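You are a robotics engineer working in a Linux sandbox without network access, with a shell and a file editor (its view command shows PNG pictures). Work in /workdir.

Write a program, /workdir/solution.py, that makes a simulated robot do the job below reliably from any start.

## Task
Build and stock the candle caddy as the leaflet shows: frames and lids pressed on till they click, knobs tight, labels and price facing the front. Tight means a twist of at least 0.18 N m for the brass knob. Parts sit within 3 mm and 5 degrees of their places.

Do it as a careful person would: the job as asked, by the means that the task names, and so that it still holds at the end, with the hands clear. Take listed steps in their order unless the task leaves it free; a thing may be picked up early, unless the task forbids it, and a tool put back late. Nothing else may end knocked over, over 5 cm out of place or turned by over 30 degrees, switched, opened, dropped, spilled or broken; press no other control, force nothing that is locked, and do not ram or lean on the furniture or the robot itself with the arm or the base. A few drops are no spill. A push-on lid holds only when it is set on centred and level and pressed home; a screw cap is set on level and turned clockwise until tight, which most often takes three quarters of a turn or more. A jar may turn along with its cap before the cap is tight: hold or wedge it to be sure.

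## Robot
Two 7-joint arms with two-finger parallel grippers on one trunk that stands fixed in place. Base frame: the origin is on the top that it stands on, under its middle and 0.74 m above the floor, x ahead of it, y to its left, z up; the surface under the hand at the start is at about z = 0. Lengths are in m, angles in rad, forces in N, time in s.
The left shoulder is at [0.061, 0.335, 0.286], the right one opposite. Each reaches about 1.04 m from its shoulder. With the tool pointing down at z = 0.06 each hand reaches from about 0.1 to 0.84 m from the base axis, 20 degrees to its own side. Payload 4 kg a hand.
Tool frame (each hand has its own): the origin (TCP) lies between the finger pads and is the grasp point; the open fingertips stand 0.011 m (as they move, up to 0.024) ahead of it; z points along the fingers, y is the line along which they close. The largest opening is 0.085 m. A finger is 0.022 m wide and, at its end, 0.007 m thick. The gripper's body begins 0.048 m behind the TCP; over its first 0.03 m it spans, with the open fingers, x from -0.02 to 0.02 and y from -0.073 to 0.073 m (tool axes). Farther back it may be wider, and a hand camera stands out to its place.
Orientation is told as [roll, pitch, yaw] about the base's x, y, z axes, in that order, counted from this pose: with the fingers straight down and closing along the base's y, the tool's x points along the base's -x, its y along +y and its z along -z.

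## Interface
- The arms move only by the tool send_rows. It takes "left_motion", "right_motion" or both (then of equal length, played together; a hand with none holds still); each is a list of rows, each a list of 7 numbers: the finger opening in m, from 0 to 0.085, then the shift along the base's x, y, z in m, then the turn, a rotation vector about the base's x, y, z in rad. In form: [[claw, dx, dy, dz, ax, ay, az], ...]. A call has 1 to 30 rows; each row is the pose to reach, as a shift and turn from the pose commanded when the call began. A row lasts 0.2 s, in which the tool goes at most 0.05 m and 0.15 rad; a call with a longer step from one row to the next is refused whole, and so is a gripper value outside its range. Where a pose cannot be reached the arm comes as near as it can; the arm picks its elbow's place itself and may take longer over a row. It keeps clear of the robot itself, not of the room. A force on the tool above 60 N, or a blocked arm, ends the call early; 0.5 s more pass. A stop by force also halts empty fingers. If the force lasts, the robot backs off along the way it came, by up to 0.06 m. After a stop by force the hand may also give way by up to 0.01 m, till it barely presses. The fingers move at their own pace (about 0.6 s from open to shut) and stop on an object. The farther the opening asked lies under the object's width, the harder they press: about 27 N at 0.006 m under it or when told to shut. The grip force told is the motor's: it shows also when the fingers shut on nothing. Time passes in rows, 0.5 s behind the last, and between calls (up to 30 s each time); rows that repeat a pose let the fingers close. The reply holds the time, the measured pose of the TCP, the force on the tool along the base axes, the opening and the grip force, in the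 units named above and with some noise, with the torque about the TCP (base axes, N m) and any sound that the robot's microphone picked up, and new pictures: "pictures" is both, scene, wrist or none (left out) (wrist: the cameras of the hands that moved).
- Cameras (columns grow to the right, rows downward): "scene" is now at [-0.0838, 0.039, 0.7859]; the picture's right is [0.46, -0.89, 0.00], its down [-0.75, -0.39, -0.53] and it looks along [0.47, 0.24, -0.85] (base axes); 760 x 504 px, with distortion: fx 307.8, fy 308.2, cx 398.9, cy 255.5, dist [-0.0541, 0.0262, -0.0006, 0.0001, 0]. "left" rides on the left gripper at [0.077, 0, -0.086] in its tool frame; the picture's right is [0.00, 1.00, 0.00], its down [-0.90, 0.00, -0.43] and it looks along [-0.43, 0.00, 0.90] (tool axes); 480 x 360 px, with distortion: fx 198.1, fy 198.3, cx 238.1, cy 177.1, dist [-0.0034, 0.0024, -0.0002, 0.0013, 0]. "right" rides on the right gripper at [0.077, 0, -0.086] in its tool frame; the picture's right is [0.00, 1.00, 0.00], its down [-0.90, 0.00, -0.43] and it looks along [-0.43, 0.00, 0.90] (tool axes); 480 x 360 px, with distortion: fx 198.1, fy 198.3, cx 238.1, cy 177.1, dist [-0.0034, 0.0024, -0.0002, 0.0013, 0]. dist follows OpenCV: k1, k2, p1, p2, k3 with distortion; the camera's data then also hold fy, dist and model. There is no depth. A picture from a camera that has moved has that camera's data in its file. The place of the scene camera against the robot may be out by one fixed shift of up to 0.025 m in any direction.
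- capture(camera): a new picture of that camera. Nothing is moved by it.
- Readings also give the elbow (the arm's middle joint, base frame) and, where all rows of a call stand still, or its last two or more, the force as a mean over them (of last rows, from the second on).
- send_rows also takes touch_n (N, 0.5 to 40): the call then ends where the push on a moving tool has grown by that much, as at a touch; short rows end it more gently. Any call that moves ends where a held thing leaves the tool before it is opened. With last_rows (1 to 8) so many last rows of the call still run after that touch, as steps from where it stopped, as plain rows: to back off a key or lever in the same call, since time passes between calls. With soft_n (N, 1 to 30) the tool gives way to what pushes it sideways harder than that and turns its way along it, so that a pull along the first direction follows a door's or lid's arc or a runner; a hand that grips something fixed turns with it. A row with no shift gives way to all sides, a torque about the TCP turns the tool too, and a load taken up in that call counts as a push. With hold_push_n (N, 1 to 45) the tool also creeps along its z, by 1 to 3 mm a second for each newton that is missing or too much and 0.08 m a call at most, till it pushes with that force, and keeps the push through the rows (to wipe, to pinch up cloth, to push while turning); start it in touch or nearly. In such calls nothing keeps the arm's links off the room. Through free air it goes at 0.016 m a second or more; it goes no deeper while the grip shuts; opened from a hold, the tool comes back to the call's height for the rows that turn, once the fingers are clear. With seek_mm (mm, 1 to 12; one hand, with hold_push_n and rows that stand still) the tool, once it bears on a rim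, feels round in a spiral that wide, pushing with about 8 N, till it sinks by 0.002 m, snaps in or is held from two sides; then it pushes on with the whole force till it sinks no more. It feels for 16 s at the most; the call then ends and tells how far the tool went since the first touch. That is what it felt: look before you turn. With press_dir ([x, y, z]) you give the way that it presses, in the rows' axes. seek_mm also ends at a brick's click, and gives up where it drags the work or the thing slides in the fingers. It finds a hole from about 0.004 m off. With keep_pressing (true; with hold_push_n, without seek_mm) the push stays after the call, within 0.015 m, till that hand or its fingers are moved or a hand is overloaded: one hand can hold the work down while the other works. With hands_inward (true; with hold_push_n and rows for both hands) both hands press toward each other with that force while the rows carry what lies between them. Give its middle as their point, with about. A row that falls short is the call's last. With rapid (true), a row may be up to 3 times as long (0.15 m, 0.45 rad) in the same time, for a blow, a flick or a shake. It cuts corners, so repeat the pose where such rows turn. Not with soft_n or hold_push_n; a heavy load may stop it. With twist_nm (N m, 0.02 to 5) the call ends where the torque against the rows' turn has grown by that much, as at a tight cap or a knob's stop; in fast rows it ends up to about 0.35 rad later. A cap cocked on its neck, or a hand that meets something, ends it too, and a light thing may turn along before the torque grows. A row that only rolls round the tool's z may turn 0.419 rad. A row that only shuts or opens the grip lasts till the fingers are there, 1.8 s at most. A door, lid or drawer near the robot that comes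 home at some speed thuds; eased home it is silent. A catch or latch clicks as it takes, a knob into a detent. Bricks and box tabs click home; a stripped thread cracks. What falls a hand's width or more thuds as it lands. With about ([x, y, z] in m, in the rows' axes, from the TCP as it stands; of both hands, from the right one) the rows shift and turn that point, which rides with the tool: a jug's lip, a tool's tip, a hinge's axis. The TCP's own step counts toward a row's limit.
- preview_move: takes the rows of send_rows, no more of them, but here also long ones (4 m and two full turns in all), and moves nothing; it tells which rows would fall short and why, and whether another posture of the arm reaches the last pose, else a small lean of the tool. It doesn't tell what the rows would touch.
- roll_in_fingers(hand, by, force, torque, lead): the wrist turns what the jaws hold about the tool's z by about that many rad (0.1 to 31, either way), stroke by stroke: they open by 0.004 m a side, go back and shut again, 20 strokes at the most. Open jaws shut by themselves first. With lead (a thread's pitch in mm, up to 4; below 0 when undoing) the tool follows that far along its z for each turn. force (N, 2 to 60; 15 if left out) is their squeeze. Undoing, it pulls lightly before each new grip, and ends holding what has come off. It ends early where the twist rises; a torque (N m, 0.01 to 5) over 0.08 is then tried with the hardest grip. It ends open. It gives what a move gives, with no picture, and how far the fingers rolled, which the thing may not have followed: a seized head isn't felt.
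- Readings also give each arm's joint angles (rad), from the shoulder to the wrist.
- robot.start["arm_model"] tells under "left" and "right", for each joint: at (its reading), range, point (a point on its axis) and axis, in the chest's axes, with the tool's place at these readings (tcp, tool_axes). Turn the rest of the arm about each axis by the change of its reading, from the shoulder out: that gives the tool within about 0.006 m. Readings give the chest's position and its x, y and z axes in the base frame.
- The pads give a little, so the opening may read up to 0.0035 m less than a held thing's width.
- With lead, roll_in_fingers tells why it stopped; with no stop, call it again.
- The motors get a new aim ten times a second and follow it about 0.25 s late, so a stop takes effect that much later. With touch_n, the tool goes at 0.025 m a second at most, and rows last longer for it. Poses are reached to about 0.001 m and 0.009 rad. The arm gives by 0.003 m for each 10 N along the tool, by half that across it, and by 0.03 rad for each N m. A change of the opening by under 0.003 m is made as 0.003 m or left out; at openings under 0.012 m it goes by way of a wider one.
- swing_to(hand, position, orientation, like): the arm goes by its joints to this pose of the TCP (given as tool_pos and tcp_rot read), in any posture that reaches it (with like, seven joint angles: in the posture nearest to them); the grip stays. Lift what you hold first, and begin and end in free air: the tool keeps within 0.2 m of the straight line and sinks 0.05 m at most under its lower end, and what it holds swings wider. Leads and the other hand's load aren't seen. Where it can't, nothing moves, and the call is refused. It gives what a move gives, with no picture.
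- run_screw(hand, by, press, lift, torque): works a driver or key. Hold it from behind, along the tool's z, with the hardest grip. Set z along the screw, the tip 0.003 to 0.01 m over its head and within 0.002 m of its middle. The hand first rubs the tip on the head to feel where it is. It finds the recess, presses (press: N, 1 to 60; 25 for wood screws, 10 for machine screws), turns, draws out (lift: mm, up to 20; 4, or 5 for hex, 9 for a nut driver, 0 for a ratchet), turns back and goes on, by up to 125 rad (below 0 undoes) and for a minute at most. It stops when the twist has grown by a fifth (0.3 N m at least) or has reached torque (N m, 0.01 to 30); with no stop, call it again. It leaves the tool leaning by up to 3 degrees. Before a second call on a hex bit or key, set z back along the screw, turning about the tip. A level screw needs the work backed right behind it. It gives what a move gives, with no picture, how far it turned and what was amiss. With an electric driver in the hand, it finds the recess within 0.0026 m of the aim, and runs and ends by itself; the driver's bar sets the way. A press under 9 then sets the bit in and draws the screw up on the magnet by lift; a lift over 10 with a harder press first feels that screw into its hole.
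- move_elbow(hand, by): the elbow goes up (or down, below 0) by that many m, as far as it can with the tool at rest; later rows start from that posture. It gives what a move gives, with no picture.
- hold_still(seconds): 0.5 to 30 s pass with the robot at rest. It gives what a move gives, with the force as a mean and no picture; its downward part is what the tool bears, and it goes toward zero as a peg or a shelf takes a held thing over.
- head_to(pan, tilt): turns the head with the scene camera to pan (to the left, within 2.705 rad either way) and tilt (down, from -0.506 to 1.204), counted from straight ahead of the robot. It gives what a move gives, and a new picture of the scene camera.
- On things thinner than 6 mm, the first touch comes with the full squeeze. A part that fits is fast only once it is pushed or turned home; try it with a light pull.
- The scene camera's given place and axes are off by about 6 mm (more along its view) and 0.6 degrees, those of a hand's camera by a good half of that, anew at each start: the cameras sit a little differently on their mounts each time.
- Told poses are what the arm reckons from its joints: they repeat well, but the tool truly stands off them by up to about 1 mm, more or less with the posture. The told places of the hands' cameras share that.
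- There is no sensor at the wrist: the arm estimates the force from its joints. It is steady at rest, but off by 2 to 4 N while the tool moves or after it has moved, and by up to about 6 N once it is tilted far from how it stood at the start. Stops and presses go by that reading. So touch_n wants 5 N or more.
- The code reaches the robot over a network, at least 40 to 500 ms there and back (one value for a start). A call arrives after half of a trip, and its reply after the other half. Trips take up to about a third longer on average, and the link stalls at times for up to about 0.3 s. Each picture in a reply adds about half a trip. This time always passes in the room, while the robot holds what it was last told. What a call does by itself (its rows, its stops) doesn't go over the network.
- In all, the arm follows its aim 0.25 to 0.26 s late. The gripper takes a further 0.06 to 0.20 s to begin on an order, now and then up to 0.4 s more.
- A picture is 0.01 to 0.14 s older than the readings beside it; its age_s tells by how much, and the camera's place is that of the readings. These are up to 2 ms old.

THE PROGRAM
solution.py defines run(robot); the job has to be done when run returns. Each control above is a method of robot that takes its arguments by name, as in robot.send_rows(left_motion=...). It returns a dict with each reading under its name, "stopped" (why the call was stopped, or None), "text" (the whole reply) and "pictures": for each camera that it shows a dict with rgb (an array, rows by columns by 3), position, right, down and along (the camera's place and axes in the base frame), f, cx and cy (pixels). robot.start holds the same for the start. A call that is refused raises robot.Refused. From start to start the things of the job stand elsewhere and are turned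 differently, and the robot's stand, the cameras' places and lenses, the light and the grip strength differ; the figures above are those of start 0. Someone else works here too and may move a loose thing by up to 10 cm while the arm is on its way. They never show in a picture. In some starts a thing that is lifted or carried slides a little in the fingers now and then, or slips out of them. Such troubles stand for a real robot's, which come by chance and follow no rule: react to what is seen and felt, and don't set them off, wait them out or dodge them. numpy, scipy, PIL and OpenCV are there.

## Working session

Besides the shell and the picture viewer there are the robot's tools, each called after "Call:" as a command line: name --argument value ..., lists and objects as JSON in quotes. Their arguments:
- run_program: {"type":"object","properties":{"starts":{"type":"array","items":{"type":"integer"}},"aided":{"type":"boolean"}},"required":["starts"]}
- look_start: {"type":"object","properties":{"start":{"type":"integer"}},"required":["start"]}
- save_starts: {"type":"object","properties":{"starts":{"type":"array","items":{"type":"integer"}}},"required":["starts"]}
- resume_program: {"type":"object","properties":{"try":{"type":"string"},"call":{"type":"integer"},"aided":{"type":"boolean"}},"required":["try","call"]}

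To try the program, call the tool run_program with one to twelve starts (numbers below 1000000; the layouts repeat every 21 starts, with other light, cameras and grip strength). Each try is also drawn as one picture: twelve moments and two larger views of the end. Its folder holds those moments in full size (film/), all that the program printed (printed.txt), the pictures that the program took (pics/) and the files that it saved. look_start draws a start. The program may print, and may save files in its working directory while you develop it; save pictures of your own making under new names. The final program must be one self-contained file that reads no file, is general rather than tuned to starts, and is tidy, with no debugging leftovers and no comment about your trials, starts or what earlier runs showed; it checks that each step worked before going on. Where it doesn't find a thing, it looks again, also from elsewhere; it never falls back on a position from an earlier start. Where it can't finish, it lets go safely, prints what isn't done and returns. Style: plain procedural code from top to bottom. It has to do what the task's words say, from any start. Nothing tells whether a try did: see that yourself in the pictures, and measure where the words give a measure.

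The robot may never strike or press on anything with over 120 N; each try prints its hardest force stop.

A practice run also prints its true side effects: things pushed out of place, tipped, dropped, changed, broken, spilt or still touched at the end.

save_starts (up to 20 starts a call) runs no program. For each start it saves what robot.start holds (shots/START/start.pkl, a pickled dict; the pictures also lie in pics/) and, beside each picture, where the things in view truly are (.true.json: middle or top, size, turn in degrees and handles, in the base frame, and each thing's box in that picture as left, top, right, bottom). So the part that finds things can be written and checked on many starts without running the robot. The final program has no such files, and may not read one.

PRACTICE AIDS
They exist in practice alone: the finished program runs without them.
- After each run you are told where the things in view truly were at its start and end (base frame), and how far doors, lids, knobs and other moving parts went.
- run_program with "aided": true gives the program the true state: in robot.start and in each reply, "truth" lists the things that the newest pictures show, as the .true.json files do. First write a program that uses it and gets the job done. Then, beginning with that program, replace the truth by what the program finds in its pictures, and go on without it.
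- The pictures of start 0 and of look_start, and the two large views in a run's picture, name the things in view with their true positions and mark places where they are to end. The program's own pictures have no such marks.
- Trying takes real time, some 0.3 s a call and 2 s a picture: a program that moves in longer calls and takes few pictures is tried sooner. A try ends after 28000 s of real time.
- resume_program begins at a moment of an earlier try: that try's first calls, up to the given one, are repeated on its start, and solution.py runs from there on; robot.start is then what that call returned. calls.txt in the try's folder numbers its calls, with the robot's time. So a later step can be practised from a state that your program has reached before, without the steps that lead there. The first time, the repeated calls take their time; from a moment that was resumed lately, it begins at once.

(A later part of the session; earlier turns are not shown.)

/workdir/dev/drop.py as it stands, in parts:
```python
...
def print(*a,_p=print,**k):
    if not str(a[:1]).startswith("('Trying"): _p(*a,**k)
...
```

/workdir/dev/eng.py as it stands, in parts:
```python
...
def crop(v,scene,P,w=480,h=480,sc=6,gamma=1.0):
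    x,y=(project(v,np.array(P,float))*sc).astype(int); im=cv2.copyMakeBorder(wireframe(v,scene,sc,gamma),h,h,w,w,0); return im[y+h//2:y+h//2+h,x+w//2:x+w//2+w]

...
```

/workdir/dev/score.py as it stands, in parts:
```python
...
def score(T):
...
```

View /workdir/runs/052_start20/film.png

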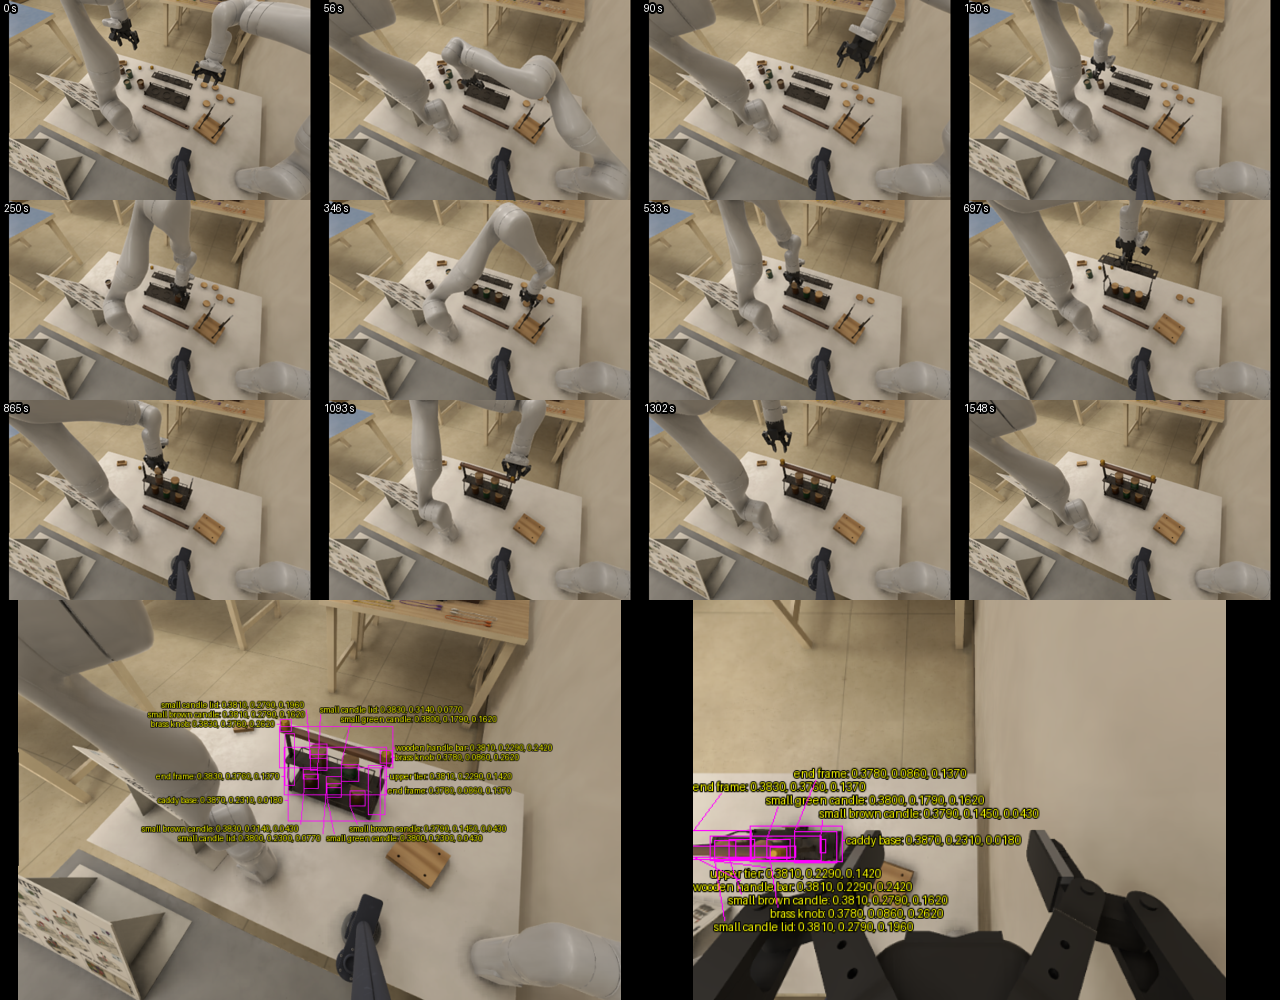

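```bash
cd /workdir && cat > tmp/end052.txt <<'E'
20: base .387 .231 .018 89; tier .381 .229 .142 89; bar .381 .229 .242 89; brown .379 .145 .043 89; green .38 .179 .162 89; brown .383 .314 .043 90; green .38 .23 .043 89; brown .381 .279 .162 89; sign .438 .229 .025 89; frame .383 .376 .137 89; knob .378 .086 .262 29; frame .378 .086 .137 88; knob .383 .376 .262 -155
161: base .321 .238 .018 91; tier .314 .237 .142 91; bar .315 .238 .242 91; brown .317 .153 .043 92; green .315 .188 .162 92; brown .311 .288 .162 91; green .315 .239 .043 92; brown .313 .324 .043 90; sign .371 .24 .025 91; frame .311 .383 .137 -89; knob .318 .093 .262 38; frame .318 .093 .137 91; knob .311 .383 .262 0
162: base .393 .266 .018 95; tier .387 .266 .142 95; bar .385 .266 .242 95; brown .393 .182 .043 95; green .386 .265 .043 95; brown .382 .315 .162 95; green .391 .216 .162 95; brown .378 .349 .043 96; sign .443 .27 .025 95; frame .372 .41 .137 95; knob .399 .121 .262 18; frame .399 .121 .137 95; knob .372 .41 .262 81
163: base .433 .224 .018 82; tier .425 .226 .142 82; bar .426 .224 .242 81; brown .414 .14 .043 81; green .418 .176 .162 82; brown .433 .276 .162 82; green .426 .225 .043 82; brown .439 .309 .043 82; sign .483 .217 .025 83; frame .447 .368 .137 -98; knob .447 .368 .262 0; frame .404 .082 .137 82; knob .404 .082 .262 0
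164: base .41 .238 .018 94; tier .405 .237 .142 -86; bar .404 .238 .242 94; brown .411 .155 .043 94; green .409 .188 .162 94; brown .401 .287 .162 95; green .404 .238 .043 95; brown .397 .322 .043 95; sign .461 .242 .025 95; frame .392 .382 .137 94; knob .415 .093 .262 16; frame .415 .093 .137 94; knob .392 .382 .262 118
165: base .355 .26 .018 -82; tier .362 .26 .142 98; bar .36 .261 .242 -82; brown .349 .345 .043 -81; green .361 .262 .043 -82; brown .367 .211 .162 -82; green .353 .31 .162 -83; brown .374 .177 .043 -82; sign .304 .253 .025 -82; frame .383 .118 .137 98; knob .341 .405 .262 87; frame .341 .405 .137 98; knob .383 .118 .262 -4
166: base .299 .249 .018 93; tier .293 .247 .142 93; bar .293 .249 .242 93; brown .297 .164 .043 93; green .295 .197 .162 93; brown .29 .298 .162 93; green .292 .249 .043 94; brown .288 .334 .043 93; sign .35 .251 .025 92; frame .285 .394 .137 -87; knob .299 .104 .262 0; frame .299 .104 .137 93; knob .285 .394 .262 174
168: base .374 .225 .018 86; tier .368 .225 .142 86; bar .367 .225 .242 -94; brown .361 .141 .043 86; green .365 .175 .162 87; brown .37 .274 .162 86; green .366 .225 .043 87; brown .373 .31 .043 87; sign .425 .221 .025 86; frame .377 .371 .137 86; knob .356 .082 .262 46; frame .356 .082 .137 86; knob .377 .37 .262 0
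169: base .306 .222 .018 -107; tier .314 .219 .142 74; bar .313 .22 .242 -106; brown .337 .3 .043 -107; green .313 .22 .043 -106; brown .3 .17 .162 -107; green .329 .267 .162 -106; brown .29 .138 .043 -107; sign .258 .237 .025 -107; frame .272 .081 .137 73; knob .354 .359 .262 92; frame .354 .359 .137 73; knob .272 .081 .262 4
170: base .369 .21 .018 89; tier .363 .21 .142 89; bar .363 .211 .242 89; brown .36 .125 .043 89; green .362 .16 .162 90; brown .363 .259 .162 89; green .362 .209 .043 89; brown .364 .295 .043 89; sign .421 .21 .025 89; frame .364 .355 .137 89; knob .36 .065 .262 113; frame .36 .065 .137 89; knob .364 .355 .262 0
171: base .389 .273 .018 90; tier .383 .275 .142 90; bar .382 .273 .242 -90; brown .383 .189 .043 90; green .382 .225 .162 89; brown .382 .325 .162 90; green .383 .275 .043 91; brown .383 .358 .043 90; sign .44 .274 .025 89; frame .383 .418 .137 -90; knob .383 .418 .262 0; frame .382 .128 .137 89; knob .382 .128 .262 27
172: base .357 .212 .018 113; tier .352 .208 .142 113; bar .349 .209 .242 113; brown .383 .13 .043 112; green .351 .209 .043 112; brown .334 .254 .162 113; green .37 .163 .162 112; brown .318 .287 .043 113; sign .403 .23 .025 113; frame .295 .343 .137 113; knob .295 .343 .262 0; frame .406 .075 .137 112; knob .406 .075 .262 -4
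E
cat > tmp/sc.py <<'E'
import sys,numpy as np
sys.path.insert(0,'dev')
from score import score
for l in open(sys.argv[1]):
    s,r=l.split(':')
    T=[]
    for p in r.split(';'):
        w=p.split(); T.append(dict(name=w[0],centre=[float(x) for x in w[1:4]],yaw=float(w[4])))
    S=score(T)
    worst=max(S,key=lambda x:np.linalg.norm(x[1]))
    print(s,'worst',worst[0],round(float(np.linalg.norm(worst[1])),1),'mm; max turn',round(max(abs(x[2]) for x in S),1),' | ',' '.join(f"{n}({e[0]:.1f},{e[1]:.1f})" for n,e,dy,t in S if np.linalg.norm(e)>1.6))
E
python3 tmp/sc.py tmp/end052.txt; ls runs/052_start20/pics | tail -8
python3 - <<'E'
from PIL import Image, ImageDraw
import glob
ims=[]
for s in [20,161,162,163,164,165,166,168,169,170,171,172]:
    f=sorted(glob.glob(f'/workdir/runs/052_start{s}/film/11_*.png'))[0]
    im=Image.open(f); 
    if not ims: print(im.size)
    ims.append((s,im))
W=Image.new('RGB',(4*400,3*340))
for i,(s,im) in enumerate(ims):
    w,h=im.size
    c=im.crop((int(w*0.36),int(h*0.17),int(w*0.36)+200,int(h*0.17)+170)).resize((400,340),Image.LANCZOS)
    ImageDraw.Draw(c).text((4,4),str(s),fill='yellow')
    W.paste(c,((i%4)*400,(i//4)*340))
W.save('/workdir/tmp/ends052.png')
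E
```

```text
20 worst brown 2.4 mm; max turn 1.0  |  brown(-2.0,-1.2) brown(-2.0,0.2) green(-2.0,-0.6) tier(-2.0,-0.7) bar(-2.0,-0.7)
161 worst brown 2.1 mm; max turn 1.4  |  brown(0.1,2.1)
162 worst tier 1.4 mm; max turn 0.7  |  
163 worst brown 1.5 mm; max turn 1.6  |  
164 worst brown 2.4 mm; max turn 0.6  |  brown(2.2,-1.1) brown(-0.5,-1.6) green(0.2,-1.7) tier(-0.6,-1.6)
165 worst brown 2.4 mm; max turn 1.3  |  brown(0.5,-2.3) green(0.6,-1.8) bar(0.0,-2.0)
166 worst tier 2.1 mm; max turn 1.2  |  green(-2.0,-0.5) tier(-1.9,-0.9)
168 worst green 2.3 mm; max turn 1.2  |  brown(-2.1,0.1) green(-1.2,-2.0) tier(-1.1,-1.4)
169 worst brown 2.4 mm; max turn 0.6  |  brown(1.6,1.8) green(0.4,2.1)
170 worst sign 1.6 mm; max turn 0.8  |  
171 worst green 2.1 mm; max turn 1.2  |  brown(2.0,0.5) green(2.0,0.2) green(2.0,-0.7) tier(2.0,-0.7)
172 worst brown 2.9 mm; max turn 0.5  |  brown(-2.2,-1.9) tier(-1.6,-1.0)
841_left.json
841_left.png
846_left.json
846_left.png
851_left.json
851_left.png
857_left.json
857_left.png
(640, 400)
```

View /workdir/tmp/ends052.png

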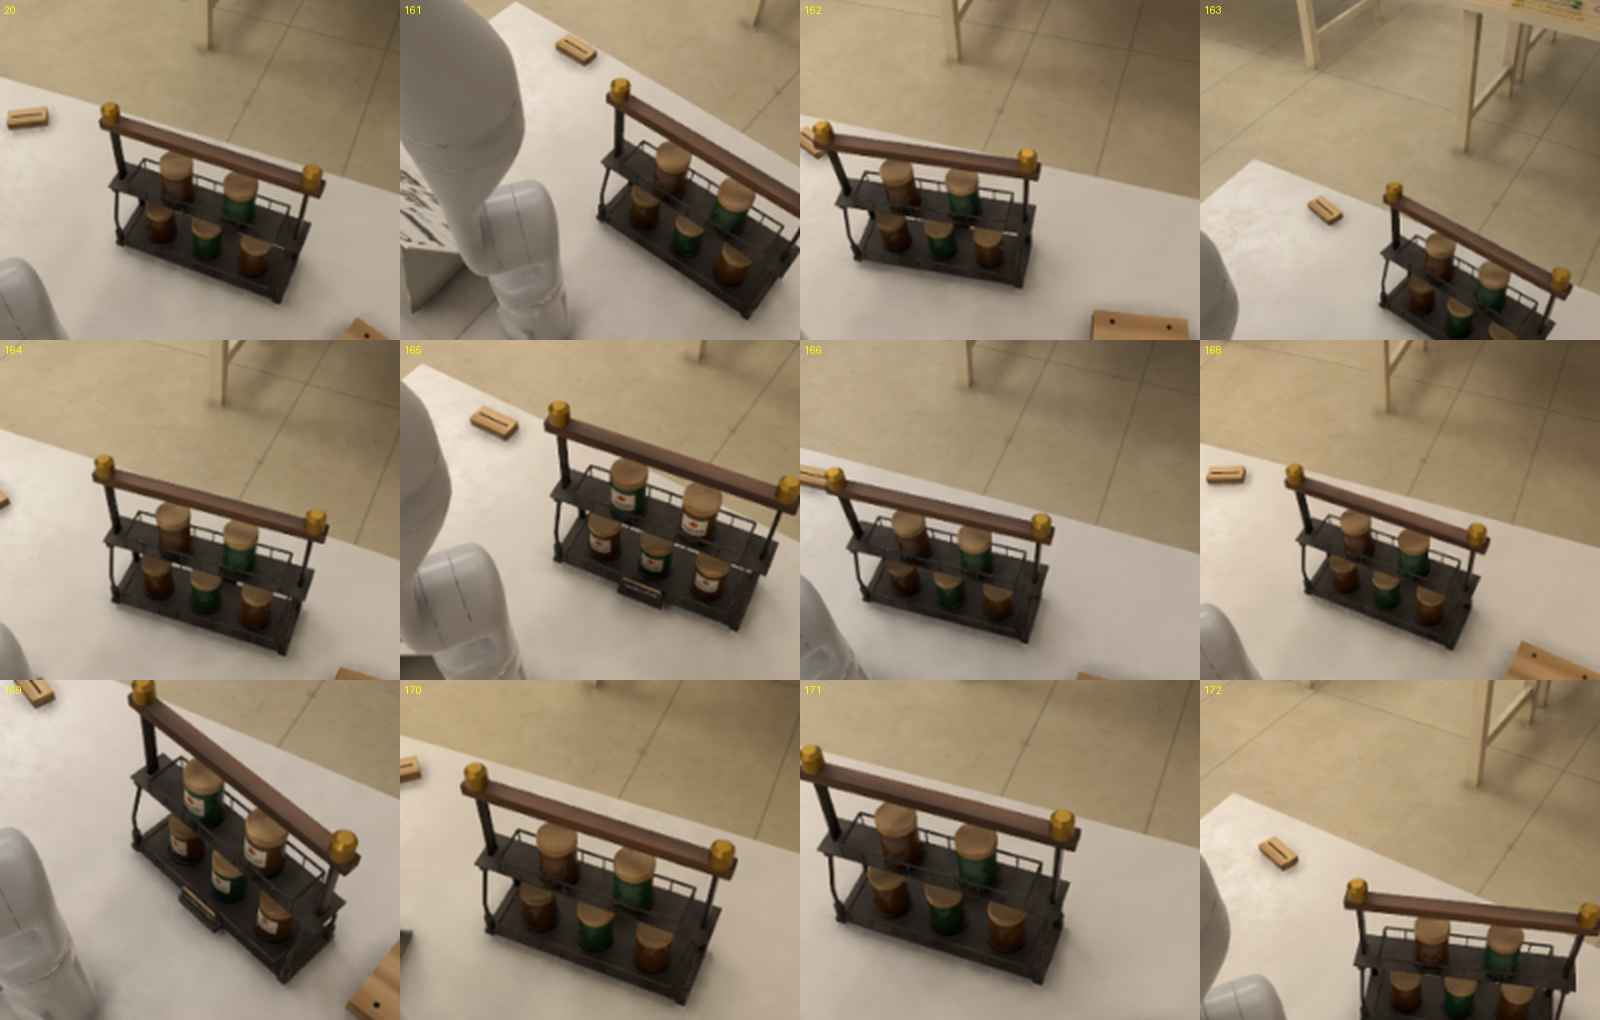

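```bash
cd /workdir && cat src/80_steps.py
```

```text
# ---------------------------------------------------------------- the steps of the leaflet

# Name, kind of part, what it goes on, and where on that.
STEPS = [("left lower candle", "brown candle", "base", (-0.085, 0, 0.0117)),
         ("middle lower candle", "green candle", "base", (0, 0, 0.0117)),
         ("right lower candle", "brown candle", "base", (0.085, 0, 0.0117)),
         ("left lower lid", "lid", "left lower candle", (0, 0, 0.0565)),
         ("middle lower lid", "lid", "middle lower candle", (0, 0, 0.0565)),
         ("right lower lid", "lid", "right lower candle", (0, 0, 0.0565)),
         ("left frame", "frame", "base", (-POST_X, 0, 0.012)),
         ("right frame", "frame", "base", (POST_X, 0, 0.012)),
         ("upper tier", "tier", "base", (0, 0, 0.1277)),
         ("left upper candle", "green candle", "upper tier", (-0.05, 0, 0.003)),
         ("right upper candle", "brown candle", "upper tier", (0.05, 0, 0.003)),
         ("left upper lid", "lid", "left upper candle", (0, 0, 0.0565)),
         ("right upper lid", "lid", "right upper candle", (0, 0, 0.0565)),
         ("handle bar", "bar", "base", (0, 0, 0.2345)),
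         ("left knob", "knob", "left frame", (0, 0, 0.2441)),
         ("right knob", "knob", "right frame", (0, 0, 0.2441)),
         ("price sign", "sign", "base", (0, -0.0576, 0.008))]
CLICKS = sum(kind in ("lid", "frame") for _, kind, _, _ in STEPS)
TOPPLING = turn(y=PI / 2 - 0.2)        # on its rim and leaning, so that a lid falls upright
THREAD, PITCH = 0.0056, 0.001          # a knob runs this far down its stud in all, and in each turn


def part_of(kind):
    return next(thing for thing in state["things"] if thing["kind"] == kind)


def hover_over(thing):
    """Brings the hand that has set a part down over it again, with the fingers open."""
    how = handling_of(thing)
    over, opening = above(thing["pose"] @ thing["grip"], how.lift), min(OPEN, how.width + SPARE)
    if difference(tool(thing["hand"]), over) > 0.025 or state["gap"][thing["hand"]] != opening:
        travel(thing["hand"], over, opening)


def press_home(hand, forces):
    """Pushes straight down, harder and harder, till a click has been heard. Returns whether it was."""
    for force in forces:
        if "snap" not in state["heard"]:
            follow(hand, [state["aim"][hand]] * 10, hold_push_n=force, press_dir=[0, 0, -1])
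    return "snap" in state["heard"]


def press_on(hand, point):
    """Presses with the shut fingertips on a point below them. Returns whether a click has been heard."""
    axes = state["aim"][hand][:3, :3]
    edge = np.array([-0.011 * np.sign(axes[2, 0].round(1)), 0, tip_of(0)])
    set_gap(hand, 0)
    lower(hand, above(frame(point - axes @ edge, axes), 0.005))
    clicked = press_home(hand, (24, 36))
    rise(hand, 0.05)
    return clicked


def press_lid(hand, lid):
    lid["fast"] = lid["placed"] = press_on(hand, apply(lid["pose"], (0, 0, 0.017)))
    if not lid["fast"]:
        raise Mishap("the lid does not click")
    put(lid, lid["support"]["pose"] @ lid["seat"])


def press_frames(due):
    """Presses on the ends of the bar while fewer clicks than due hold, as when a frame has left its sockets."""
    ends = apply(part_of("bar")["pose"], [(0.1 * side, 0, 0.016) for side in SIDES])
    for end in 2 * sorted(ends, key=lambda end: min(distance(frame(end), tool(hand)) for hand in HANDS)):
        if state["clicks"] < due:
            ways = [(hand, pointing(end + (0, 0, 0.08), heading)) for hand in HANDS for heading in around(12)]
            hand, pose = min((way for way in ways if posture(*way) is not None),
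                             key=lambda way: difference(tool(way[0]), way[1]))
            travel(hand, pose)
            state["heard"] = ""
            press_on(hand, end)


def true_up(lid):
    """Looks whether a candle has slid or turned while its lid went on, and sets it right by the lid."""
    hand, candle, how = lid["hand"], lid["support"], HANDLING["lid"]
    for allowed in (0.0012, 0.0014, 0.0017, 0.0022):
        view = find_front(hand, candle)
        if view is None:
            raise Mishap("the candle's label is not to be seen")
        for thing in (candle["support"], candle):
            sight(view, thing, NEARBY, candle["pose"])
        goal = candle["support"]["pose"] @ candle["seat"]
        if candle["support"]["kind"] == "tier":        # make up for a part of the tier's play on the frames
            play_of_tier = (state["base"]["pose"] @ candle["support"]["seat"] @ candle["seat"] - goal)[:3, 3]
            goal = shifted(goal, np.clip(play_of_tier / 2, -0.001, 0.001) * (1, 1, 0))
        if apart(candle["pose"], goal) < allowed and abs(turn_between(candle["pose"], goal)[2]) < 30 * allowed:
            return
        hover_over(lid)
        state["heard"] = ""
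        lower(hand, above(lid["pose"] @ lid["grip"], 0.003))       # fingers that also squeeze the jar pry the lid up
        set_gap(hand, how.width - SQUEEZE)
        held = inverse(tool(hand)) @ candle["pose"] @ lid["seat"]
        held[1, 3] = 0                 # the fingers have centred the lid
        aim = goal @ lid["seat"] @ inverse(held)
        glide(hand, aim)
        settle(hand, aim, 0.0005)
        put(candle, goal)
        set_gap(hand, how.width + SPARE)
        rise(hand, how.lift)
        if "pop" in state["heard"]:
            press_on(hand, apply(lid["pose"], (0, 0, 0.017)))
    raise Mishap("the candle does not stand true")


def roll(hand, knob, by, torque):
    """Turns a knob on its stud, clockwise by above zero. Returns whether the twist has risen to torque."""
    reply = call("roll_in_fingers", hand=hand, by=by, force=20, lead=1000 * PITCH * np.sign(by), torque=torque)
    state["aim"][hand] = tool(hand)
    knob["turned"] = max(0, knob["turned"] + reply["fingers rolled"])
    set_gap(hand, HANDLING["knob"].width + SPARE)
    return "twist" in str(reply["stopped"])


def screw_on(hand, knob):
    """Runs a knob down its stud till it is tight; where it jams on the way, it is backed off a turn."""
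    how, loose = HANDLING["knob"], above(knob["pose"], knob["grip"][2, 3]) @ frame(axes=knob["grip"][:3, :3])
    start, stiff = pointing(loose[:3, 3], polar(hand, loose)[1] + 1), False    # from here the wrist has room to roll
    due = CLICKS
    for _ in range(10):
        sunk = min(THREAD, PITCH * knob["turned"] / (2 * PI))
        travel(hand, above(start, how.lift), how.width + SPARE)
        if lower(hand, above(start, -sunk)) and tool(hand)[2, 3] > start[2, 3] + 0.003:
            rise(hand, how.lift)
            state["base"]["lost"] = True
            raise Mishap("the knob is not where it was")
        settle(hand, above(start, -sunk), 0.0005)
        if not stiff:
            stiff = roll(hand, knob, 16, 0.25)
        elif sunk < 0.6 * THREAD:
            roll(hand, knob, -2 * PI, 0.25)
            stiff = False
        else:
            stiff = knob["fast"] = roll(hand, knob, 2, 0.32) or sunk == THREAD
        rise(hand, how.lift)
        press_frames(due)
        due = state["clicks"]
        if knob["fast"]:
            put(knob, above(knob["pose"], -THREAD))
            return
    knob["placed"] = PITCH * knob["turned"] / (2 * PI) < 2 * THREAD      # else it has not taken to the thread
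    raise Mishap("the knob does not come tight")


def carry(thing, seat, support=None):
    """Takes a thing to another place on the table, or into a holder."""
    if thing["kind"] == "stand":
        thing.setdefault("home", thing["pose"])
    if not state["load"]:
        fetch(thing, place_of(support, seat))
    set_down(support, seat)
    let_go(support, seat)


def stand_up(thing, support, seat):
    """Turns a part that has fallen over a quarter turn towards upright, or else on the table so that it can be."""
    if "holder" in thing:
        holder, place = thing["holder"]
        goals = [(place, holder), (place @ frame(axes=turn(z=PI)), holder), (seat, support)]
    else:
        axes = UPRIGHT if lean_of(thing["pose"]) < 2 and thing["kind"] != "lid" else TOPPLING
        goals = [(place, None) for place in islice(free_places(thing, axes), 24)]
    efforts = [effort_of(thing, place_of(holder, place)) for place, holder in goals]
    if min(efforts, default=np.inf) < np.inf:
        carry(thing, *goals[np.argmin(efforts)])
    else:
        carry(thing, stopover(thing, thing, [place_of(holder, place) for place, holder in goals[:8]]))
    search(thing["hand"], thing)


def front_known(thing):
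    """Looks for a part's front if it has one. Returns whether there is no doubt left about it."""
    if not thing.get("front") and family(thing["kind"]) in ("candle", "sign"):
        thing["front"] = find_front("left", thing) is not None
        return thing["front"]
    return True


def make_way(thing):
    """Takes the nearest loose part aside if that keeps the fingers off a thing, or may have made them miss it."""
    loose = [other for other in neighbours(thing) if family(other["kind"]) in HANDLING]
    missed = is_tipped(thing["pose"]) and state["mishaps"] % 3 == 2
    if loose and room_between(thing, loose[0]) < 0.04 and (missed or plan(thing, thing["pose"]) is None):
        box, points = [BOUNDS[loose[0]["kind"]]], obstacles(loose[0])
        steps = [shifted(loose[0]["pose"], turn(z=direction) @ (0.025, 0, 0)) for direction in around(12)]
        steps = [place for place in steps if inside_table(place[:2, 3]) > 0 and clearance(box, place, points) > 0.025]
        carry(loose[0], max(steps, key=lambda place: clearance(box, place, points)) if steps else
              stopover(loose[0], loose[0], []))


def take_up(thing, support, seat):
    """Gets a part into a hand that can set it in its seat, if need be by way of other places on the table."""
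    if not thing["support"]:
        make_way(thing)
    for _ in range(4):
        if is_tipped(thing["pose"]):
            stand_up(thing, support, seat)
    if is_tipped(thing["pose"]):
        raise Mishap(f"the {thing['kind']} does not stay upright")
    goal, mover = support["pose"] @ seat, thing
    if thing["support"] and thing["support"]["kind"] == "stand":
        mover = thing["support"]
    if not front_known(thing) or plan(thing, goal) is None:
        carry(mover, stopover(mover, thing, [goal]))
    if not front_known(thing):
        raise Mishap(f"the {thing['kind']}'s front is not to be seen")
    fetch(thing, goal)


def make_room():
    """Takes the bar aside if it lies so close that no hand would fit between it and the upper tier."""
    bar = part_of("bar")
    if room_beside(bar["pose"]) < 0.108 or state["load"]:
        seat = next(frame(at) for _, kind, _, at in STEPS if kind == "bar")
        carry(bar, stopover(bar, bar, [state["base"]["pose"] @ seat]))


def look_ahead(thing, support, seat):
    """Looks at a seat with the empty hand: at a stud from all round, else from where the hand will hold the part."""
    goal = support["pose"] @ seat
    way = plan(thing, goal)
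    if way and thing["kind"] == "knob":
        views = max(views_round(way["hand"], goal[:3, 3], 0.17, (0, -0.3, 0.3)), key=len, default=[])
        pose, agreement, _ = fit(views, support, NEARBY, goal, np.zeros(6))
        if agreement < LEAST_AGREEMENT:
            state["base"]["lost"] = True
            raise Mishap("the stud is not where it was")
        put(support, pose)
    elif way:
        travel(way["hand"], above(goal @ way["grip"], handling_of(thing).hover), OPEN)
        sight(take_view(way["hand"]), support)


def bring(thing, support, seat):
    """Takes a part to its seat and leaves it there; a frame is pressed home first, a knob started on its thread."""
    if state["load"] and state["load"]["thing"] is not thing:
        put_back()
    if not state["load"]:
        if thing["kind"] in HIDING:
            look_ahead(thing, support, seat)
        take_up(thing, support, seat)
    hand, state["heard"], thing["seat"] = state["load"]["hand"], "", seat
    set_down(support, seat)
    if thing["kind"] == "frame" and not press_home(hand, (24, 36)):
        rise(hand, HANDLING["frame"].hover)
        raise Mishap("the frame does not click")
    if thing["kind"] == "knob":
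        thing["turned"] = 0
        roll(hand, thing, 3, 0.25)
    thing.update(placed=True, fast=thing["kind"] in ("frame", "lid") and "snap" in state["heard"])
    let_go(support, seat)


def bar_on_studs(hand, bar):
    """The bar's pose as views from all round show it: down on both frames, or with one end caught on a stud."""
    views = max(views_round(hand, bar["pose"][:3, 3], 0.3, (0.3, 0)), key=len, default=[])
    results = [fit(views, bar, (0.002, 0.002, 0.01, 0.02, 0.08, 0.01), bar["pose"],
                   np.array([0, 0, 0.0138 * abs(side), 0, 0.095 * side, 0])) for side in (0, -1, 1)]
    pose, agreement, _ = max(results, key=lambda result: result[1])
    return pose if agreement > LEAST_AGREEMENT else None


def inspect(thing):
    """Looks whether a part sits right; if not, it counts as loose again."""
    hand, kind, goal = thing["hand"], family(thing["kind"]), thing["support"]["pose"] @ thing["seat"]
    if kind == "bar":
        pose = bar_on_studs(hand, thing)
    else:
        hover_over(thing)
        view = take_view(hand)
        pose = home_in(view, thing, {"tier": PERCHED, "sign": LEANING}.get(kind, NEARBY))
    thing["placed"] = False
    if pose is None:
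        thing["lost"] = True
        raise Mishap(f"the {thing['kind']} has not stayed in its place")
    put(thing, pose)
    if kind == "candle" and not (read_label([view], thing) or find_front(hand, thing)):
        raise Mishap("the candle's label is not to be seen")
    if kind == "sign":
        read_price([view], thing)
    pose, askew = thing["pose"], {"candle": 0.2, "sign": 0.07}.get(kind, 0.05)     # a candle is trued by its lid
    if apart(pose, goal) > 0.0028 or distance(pose, goal) > 0.005 or np.linalg.norm(turn_between(pose, goal)) > askew:
        thing["misplaced"] = thing.get("misplaced", 0) + 1
        raise Mishap(f"the {thing['kind']} does not sit right")
    put(thing, upright(*pose[:2, 3], goal[2, 3], yaw_of(pose)))
    thing["placed"] = True


def install(thing, support, seat):
    """Brings a part to its seat, looks whether it sits right and makes it fast there."""
    if not thing.get("placed"):
        bring(thing, support, seat)
    if thing["kind"] == "knob":
        screw_on(thing["hand"], thing)
    elif not thing["fast"]:
        inspect(thing)
        if thing["kind"] == "lid":
            press_lid(thing["hand"], thing)
    if thing["kind"] == "lid":
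        true_up(thing)


def easiest(kind, goal, used):
    """The unused part of a kind that is easiest to bring to goal."""
    spare = [thing for thing in state["things"] if thing["kind"] == kind and not any(thing is part for part in used)]
    return spare[0] if len(spare) == 1 else min(
        spare, key=lambda thing: effort_of(thing, goal) + 3 * apart(thing["pose"], goal))
```

```bash
cd /workdir && cat src/90_run.py; head -5 runs/052_start168/calls.txt | cut -c1-200
```

```text
def begin(robot):
    """Notes what is known before the robot has looked round."""
    state.update(robot=robot, readings=dict(robot.start), things=[], load=None, heard="", clicks=0, parked=set(),
                 mishaps=0, open=TABLE_TOP, fixtures=TRUNK, seen=np.zeros((0, 3)))
    state["aim"] = {hand: tool(hand) for hand in HANDS}
    state["gap"] = {hand: OPEN for hand in HANDS}
    state["mount"] = {hand: np.eye(4) for hand in HANDS}


def withdraw():
    """Sets down whatever is still held, and takes both hands clear."""
    load = state["load"]
    for last_resort in (False, True):
        try:
            if state["load"] and holding():
                if last_resort:
                    glide(load["hand"], above(tool(load["hand"]), -load["thing"]["pose"][2, 3] - 0.01), touch_n=TOUCH)
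                    let_go(None, load["thing"]["pose"])
                else:
                    put_back()
        except Mishap as mishap:
            print(f"While letting go: {mishap}")
    state["load"] = None
    for hand in HANDS:
        try:
            park(hand)
        except Mishap as mishap:
            print(f"While taking the {hand} hand clear: {mishap}")


def run(robot):
    begin(robot)
    done = {}
    try:
        persist(survey)
        done["base"] = state["base"] = part_of("base")
        for hand in HANDS[::-1]:
            persist(calibrate, hand, done["base"])
        for name, kind, support, at in STEPS:
            if kind == "tier":
                persist(make_room)
            part = easiest(kind, done[support]["pose"] @ frame(at), done.values())
            persist(install, part, done[support], frame(at))
            done[name] = part
        if "home" in part_of("stand"):
            persist(carry, part_of("stand"), part_of("stand")["home"])
        persist(press_frames, CLICKS)
        print("The caddy is built and stocked." if state["clicks"] >= CLICKS else
              "Not done: a frame or lid has popped up and does not click back.")
    except Exception as mishap:
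        left = ", ".join(name for name, *_ in STEPS if name not in done)
        print(f"Stopped: {mishap}. Not done: {left or 'the last checks and tidying up'}.")
    withdraw()
1 1.9 s send_rows
2 10.3 s swing_to
3 15.5 s send_rows
4 16.9 s hold_still
5 17.4 s capture
```

```bash
cd /workdir && python3 dev/score.py 049; python3 dev/score.py 044; grep -n "is not where it was" src/*.py; ls runs/052_start168/pics/*.png | sed 's|.*/||' | tr '\n' ' ' | cut -c1-2500
```

```text
049_start138 12 gr(-1.4,0.0,0|0,0)
049_start139 12 br(-1.2,-1.2,0|2,0)
049_start140 12 br(2.1,1.6,0|0,0) ti(1.1,1.0,0|0,0)
049_start141 12 br(-0.1,1.5,0|-1,0) gr(0.5,1.5,0|-0,0)
049_start142 12 gr(0.7,-1.3,0|0,0)
049_start143 12 br(-1.2,1.3,0|-0,0)
049_start144 12 br(1.3,-0.9,0|-0,0) gr(0.6,-1.8,0|-1,0) si(-2.1,-0.7,0|-0,0)
049_start145 12 br(-0.4,1.6,0|0,0) gr(-0.5,2.4,0|-1,0) si(1.7,0.5,0|-1,0)
049_start147 12 
049_start148 12 br(1.2,3.2,0|1,0) gr(-0.4,1.4,0|-0,0) gr(0.5,1.3,0|-0,0) ti(0.5,1.7,0|-0,0) ba(-0.4,1.4,0|-0,0) si(-1.9,1.1,0|1,0)
049_start149 12 gr(1.0,1.2,0|-0,0)
049_start150 11 br(-41.9,-153.1,0|-35,0) br(98.6,-248.7,0|-34,0) gr(337.5,-397.3,-12|-95,0) gr(113.9,-201.9,0|-35,0) ti(-24.3,-330.1,-128|-32,0) ba(166.0,-94.5,-234|-46,0) si(399.0,-431.9,-2|1,0) kn(68.4,-492.7,-250|0,0) kn(34.3,-440.0,-250|0,0) fr(45.2,99.6,-6|-1,0) fr(135.1,99.6,-6|-1,0)
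044_start113 12 br(-1.0,-1.4,0|1,0) br(-1.0,-1.3,0|-0,0) ti(-2.0,-1.0,0|1,0)
044_start114 12 gr(1.7,0.7,0|1,0) ti(1.4,1.3,0|-0,0)
044_start115 12 
044_start116 12 br(-0.4,0.6,0|2,0) ti(1.3,0.8,0|-0,0)
044_start117 12 
044_start118 12 br(-1.0,-2.3,0|0,0) gr(1.0,1.3,0|0,0)
044_start119 12 gr(-1.9,0.4,0|0,0)
044_start120 12 br(-0.4,-1.4,0|-1,0) br(0.9,0.3,0|-2,0) si(1.4,0.3,0|-0,0)
044_start121 12 br(0.8,-2.2,0|0,0) br(1.7,1.5,0|0,0)
044_start122 12 br(1.3,-0.9,0|-0,0) gr(2.0,-0.3,0|-0,0) ti(1.1,-1.1,0|-0,0) ba(1.1,-1.1,0|-0,0)
044_start123 12 br(0.6,1.3,0|-0,0) br(-0.5,-2.2,0|-1,0) gr(-1.6,0.3,0|1,0) gr(1.8,-0.0,0|1,0)
044_start124 12 
src/55_look.py:60:        raise Mishap(f"the {thing['kind']} is not where it was")
src/80_steps.py:131:            raise Mishap("the knob is not where it was")
src/80_steps.py:232:            raise Mishap("the stud is not where it was")
000_left.png 000_right.png 000_scene.png 007_left.png 011_left.png 015_left.png 018_left.png 022_left.png 031_right.png 036_right.png 042_right.png 049_right.png 055_right.png 062_right.png 067_right.png 072_right.png 081_left.png 084_left.png 088_left.png 092_left.png 095_left.png 100_left.png 104_left.png 108_left.png 112_left.png 118_left.png 121_left.png 125_left.png 129_left.png 134_left.png 142_left.png 145_left.png 150_left.png 153_left.png 156_left.png 161_left.png 165_left.png 173_left.png 176_left.png 181_left.png 184_left.png 190_left.png 194_left.png 203_left.png 206_left.png 211_left.png 216_left.png 223_left.png 231_left.png 234_left.png 239_left.png 243_left.png 250_left.png 258_left.png 269_left.png 273_left.png 277_left.png 283_left.png 290_left.png 298_left.png 307_left.png 310_left.png 317_left.png 321_left.png 332_left.png 336_left.png 340_left.png 351_left.png 354_left.png 359_left.png 364_left.png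 371_left.png 374_left.png 377_left.png 382_left.png 386_left.png 392_left.png 396_left.png 401_left.png 404_left.png 407_left.png 412_left.png 417_left.png 425_left.png 430_left.png 435_left.png 441_left.png 449_left.png 456_left.png 469_left.png 474_left.png 478_left.png 483_left.png 487_left.png 490_left.png 496_left.png 502_left.png 511_left.png 517_left.png 521_left.png 526_left.png 530_left.png 533_left.png 540_left.png 549_left.png 554_left.png 558_left.png 563_left.png 569_left.png 577_left.png 580_left.png 583_left.png 587_left.png 591_left.png 601_left.png 607_left.png 611_left.png 614_left.png 618_left.png 621_left.png 627_left.png 631_left.png 636_left.png 675_left.png 678_left.png 682_left.png 686_left.png 690_left.png 695_left.png 738_left.png 741_left.png 745_left.png 750_left.png 757_left.png 
```

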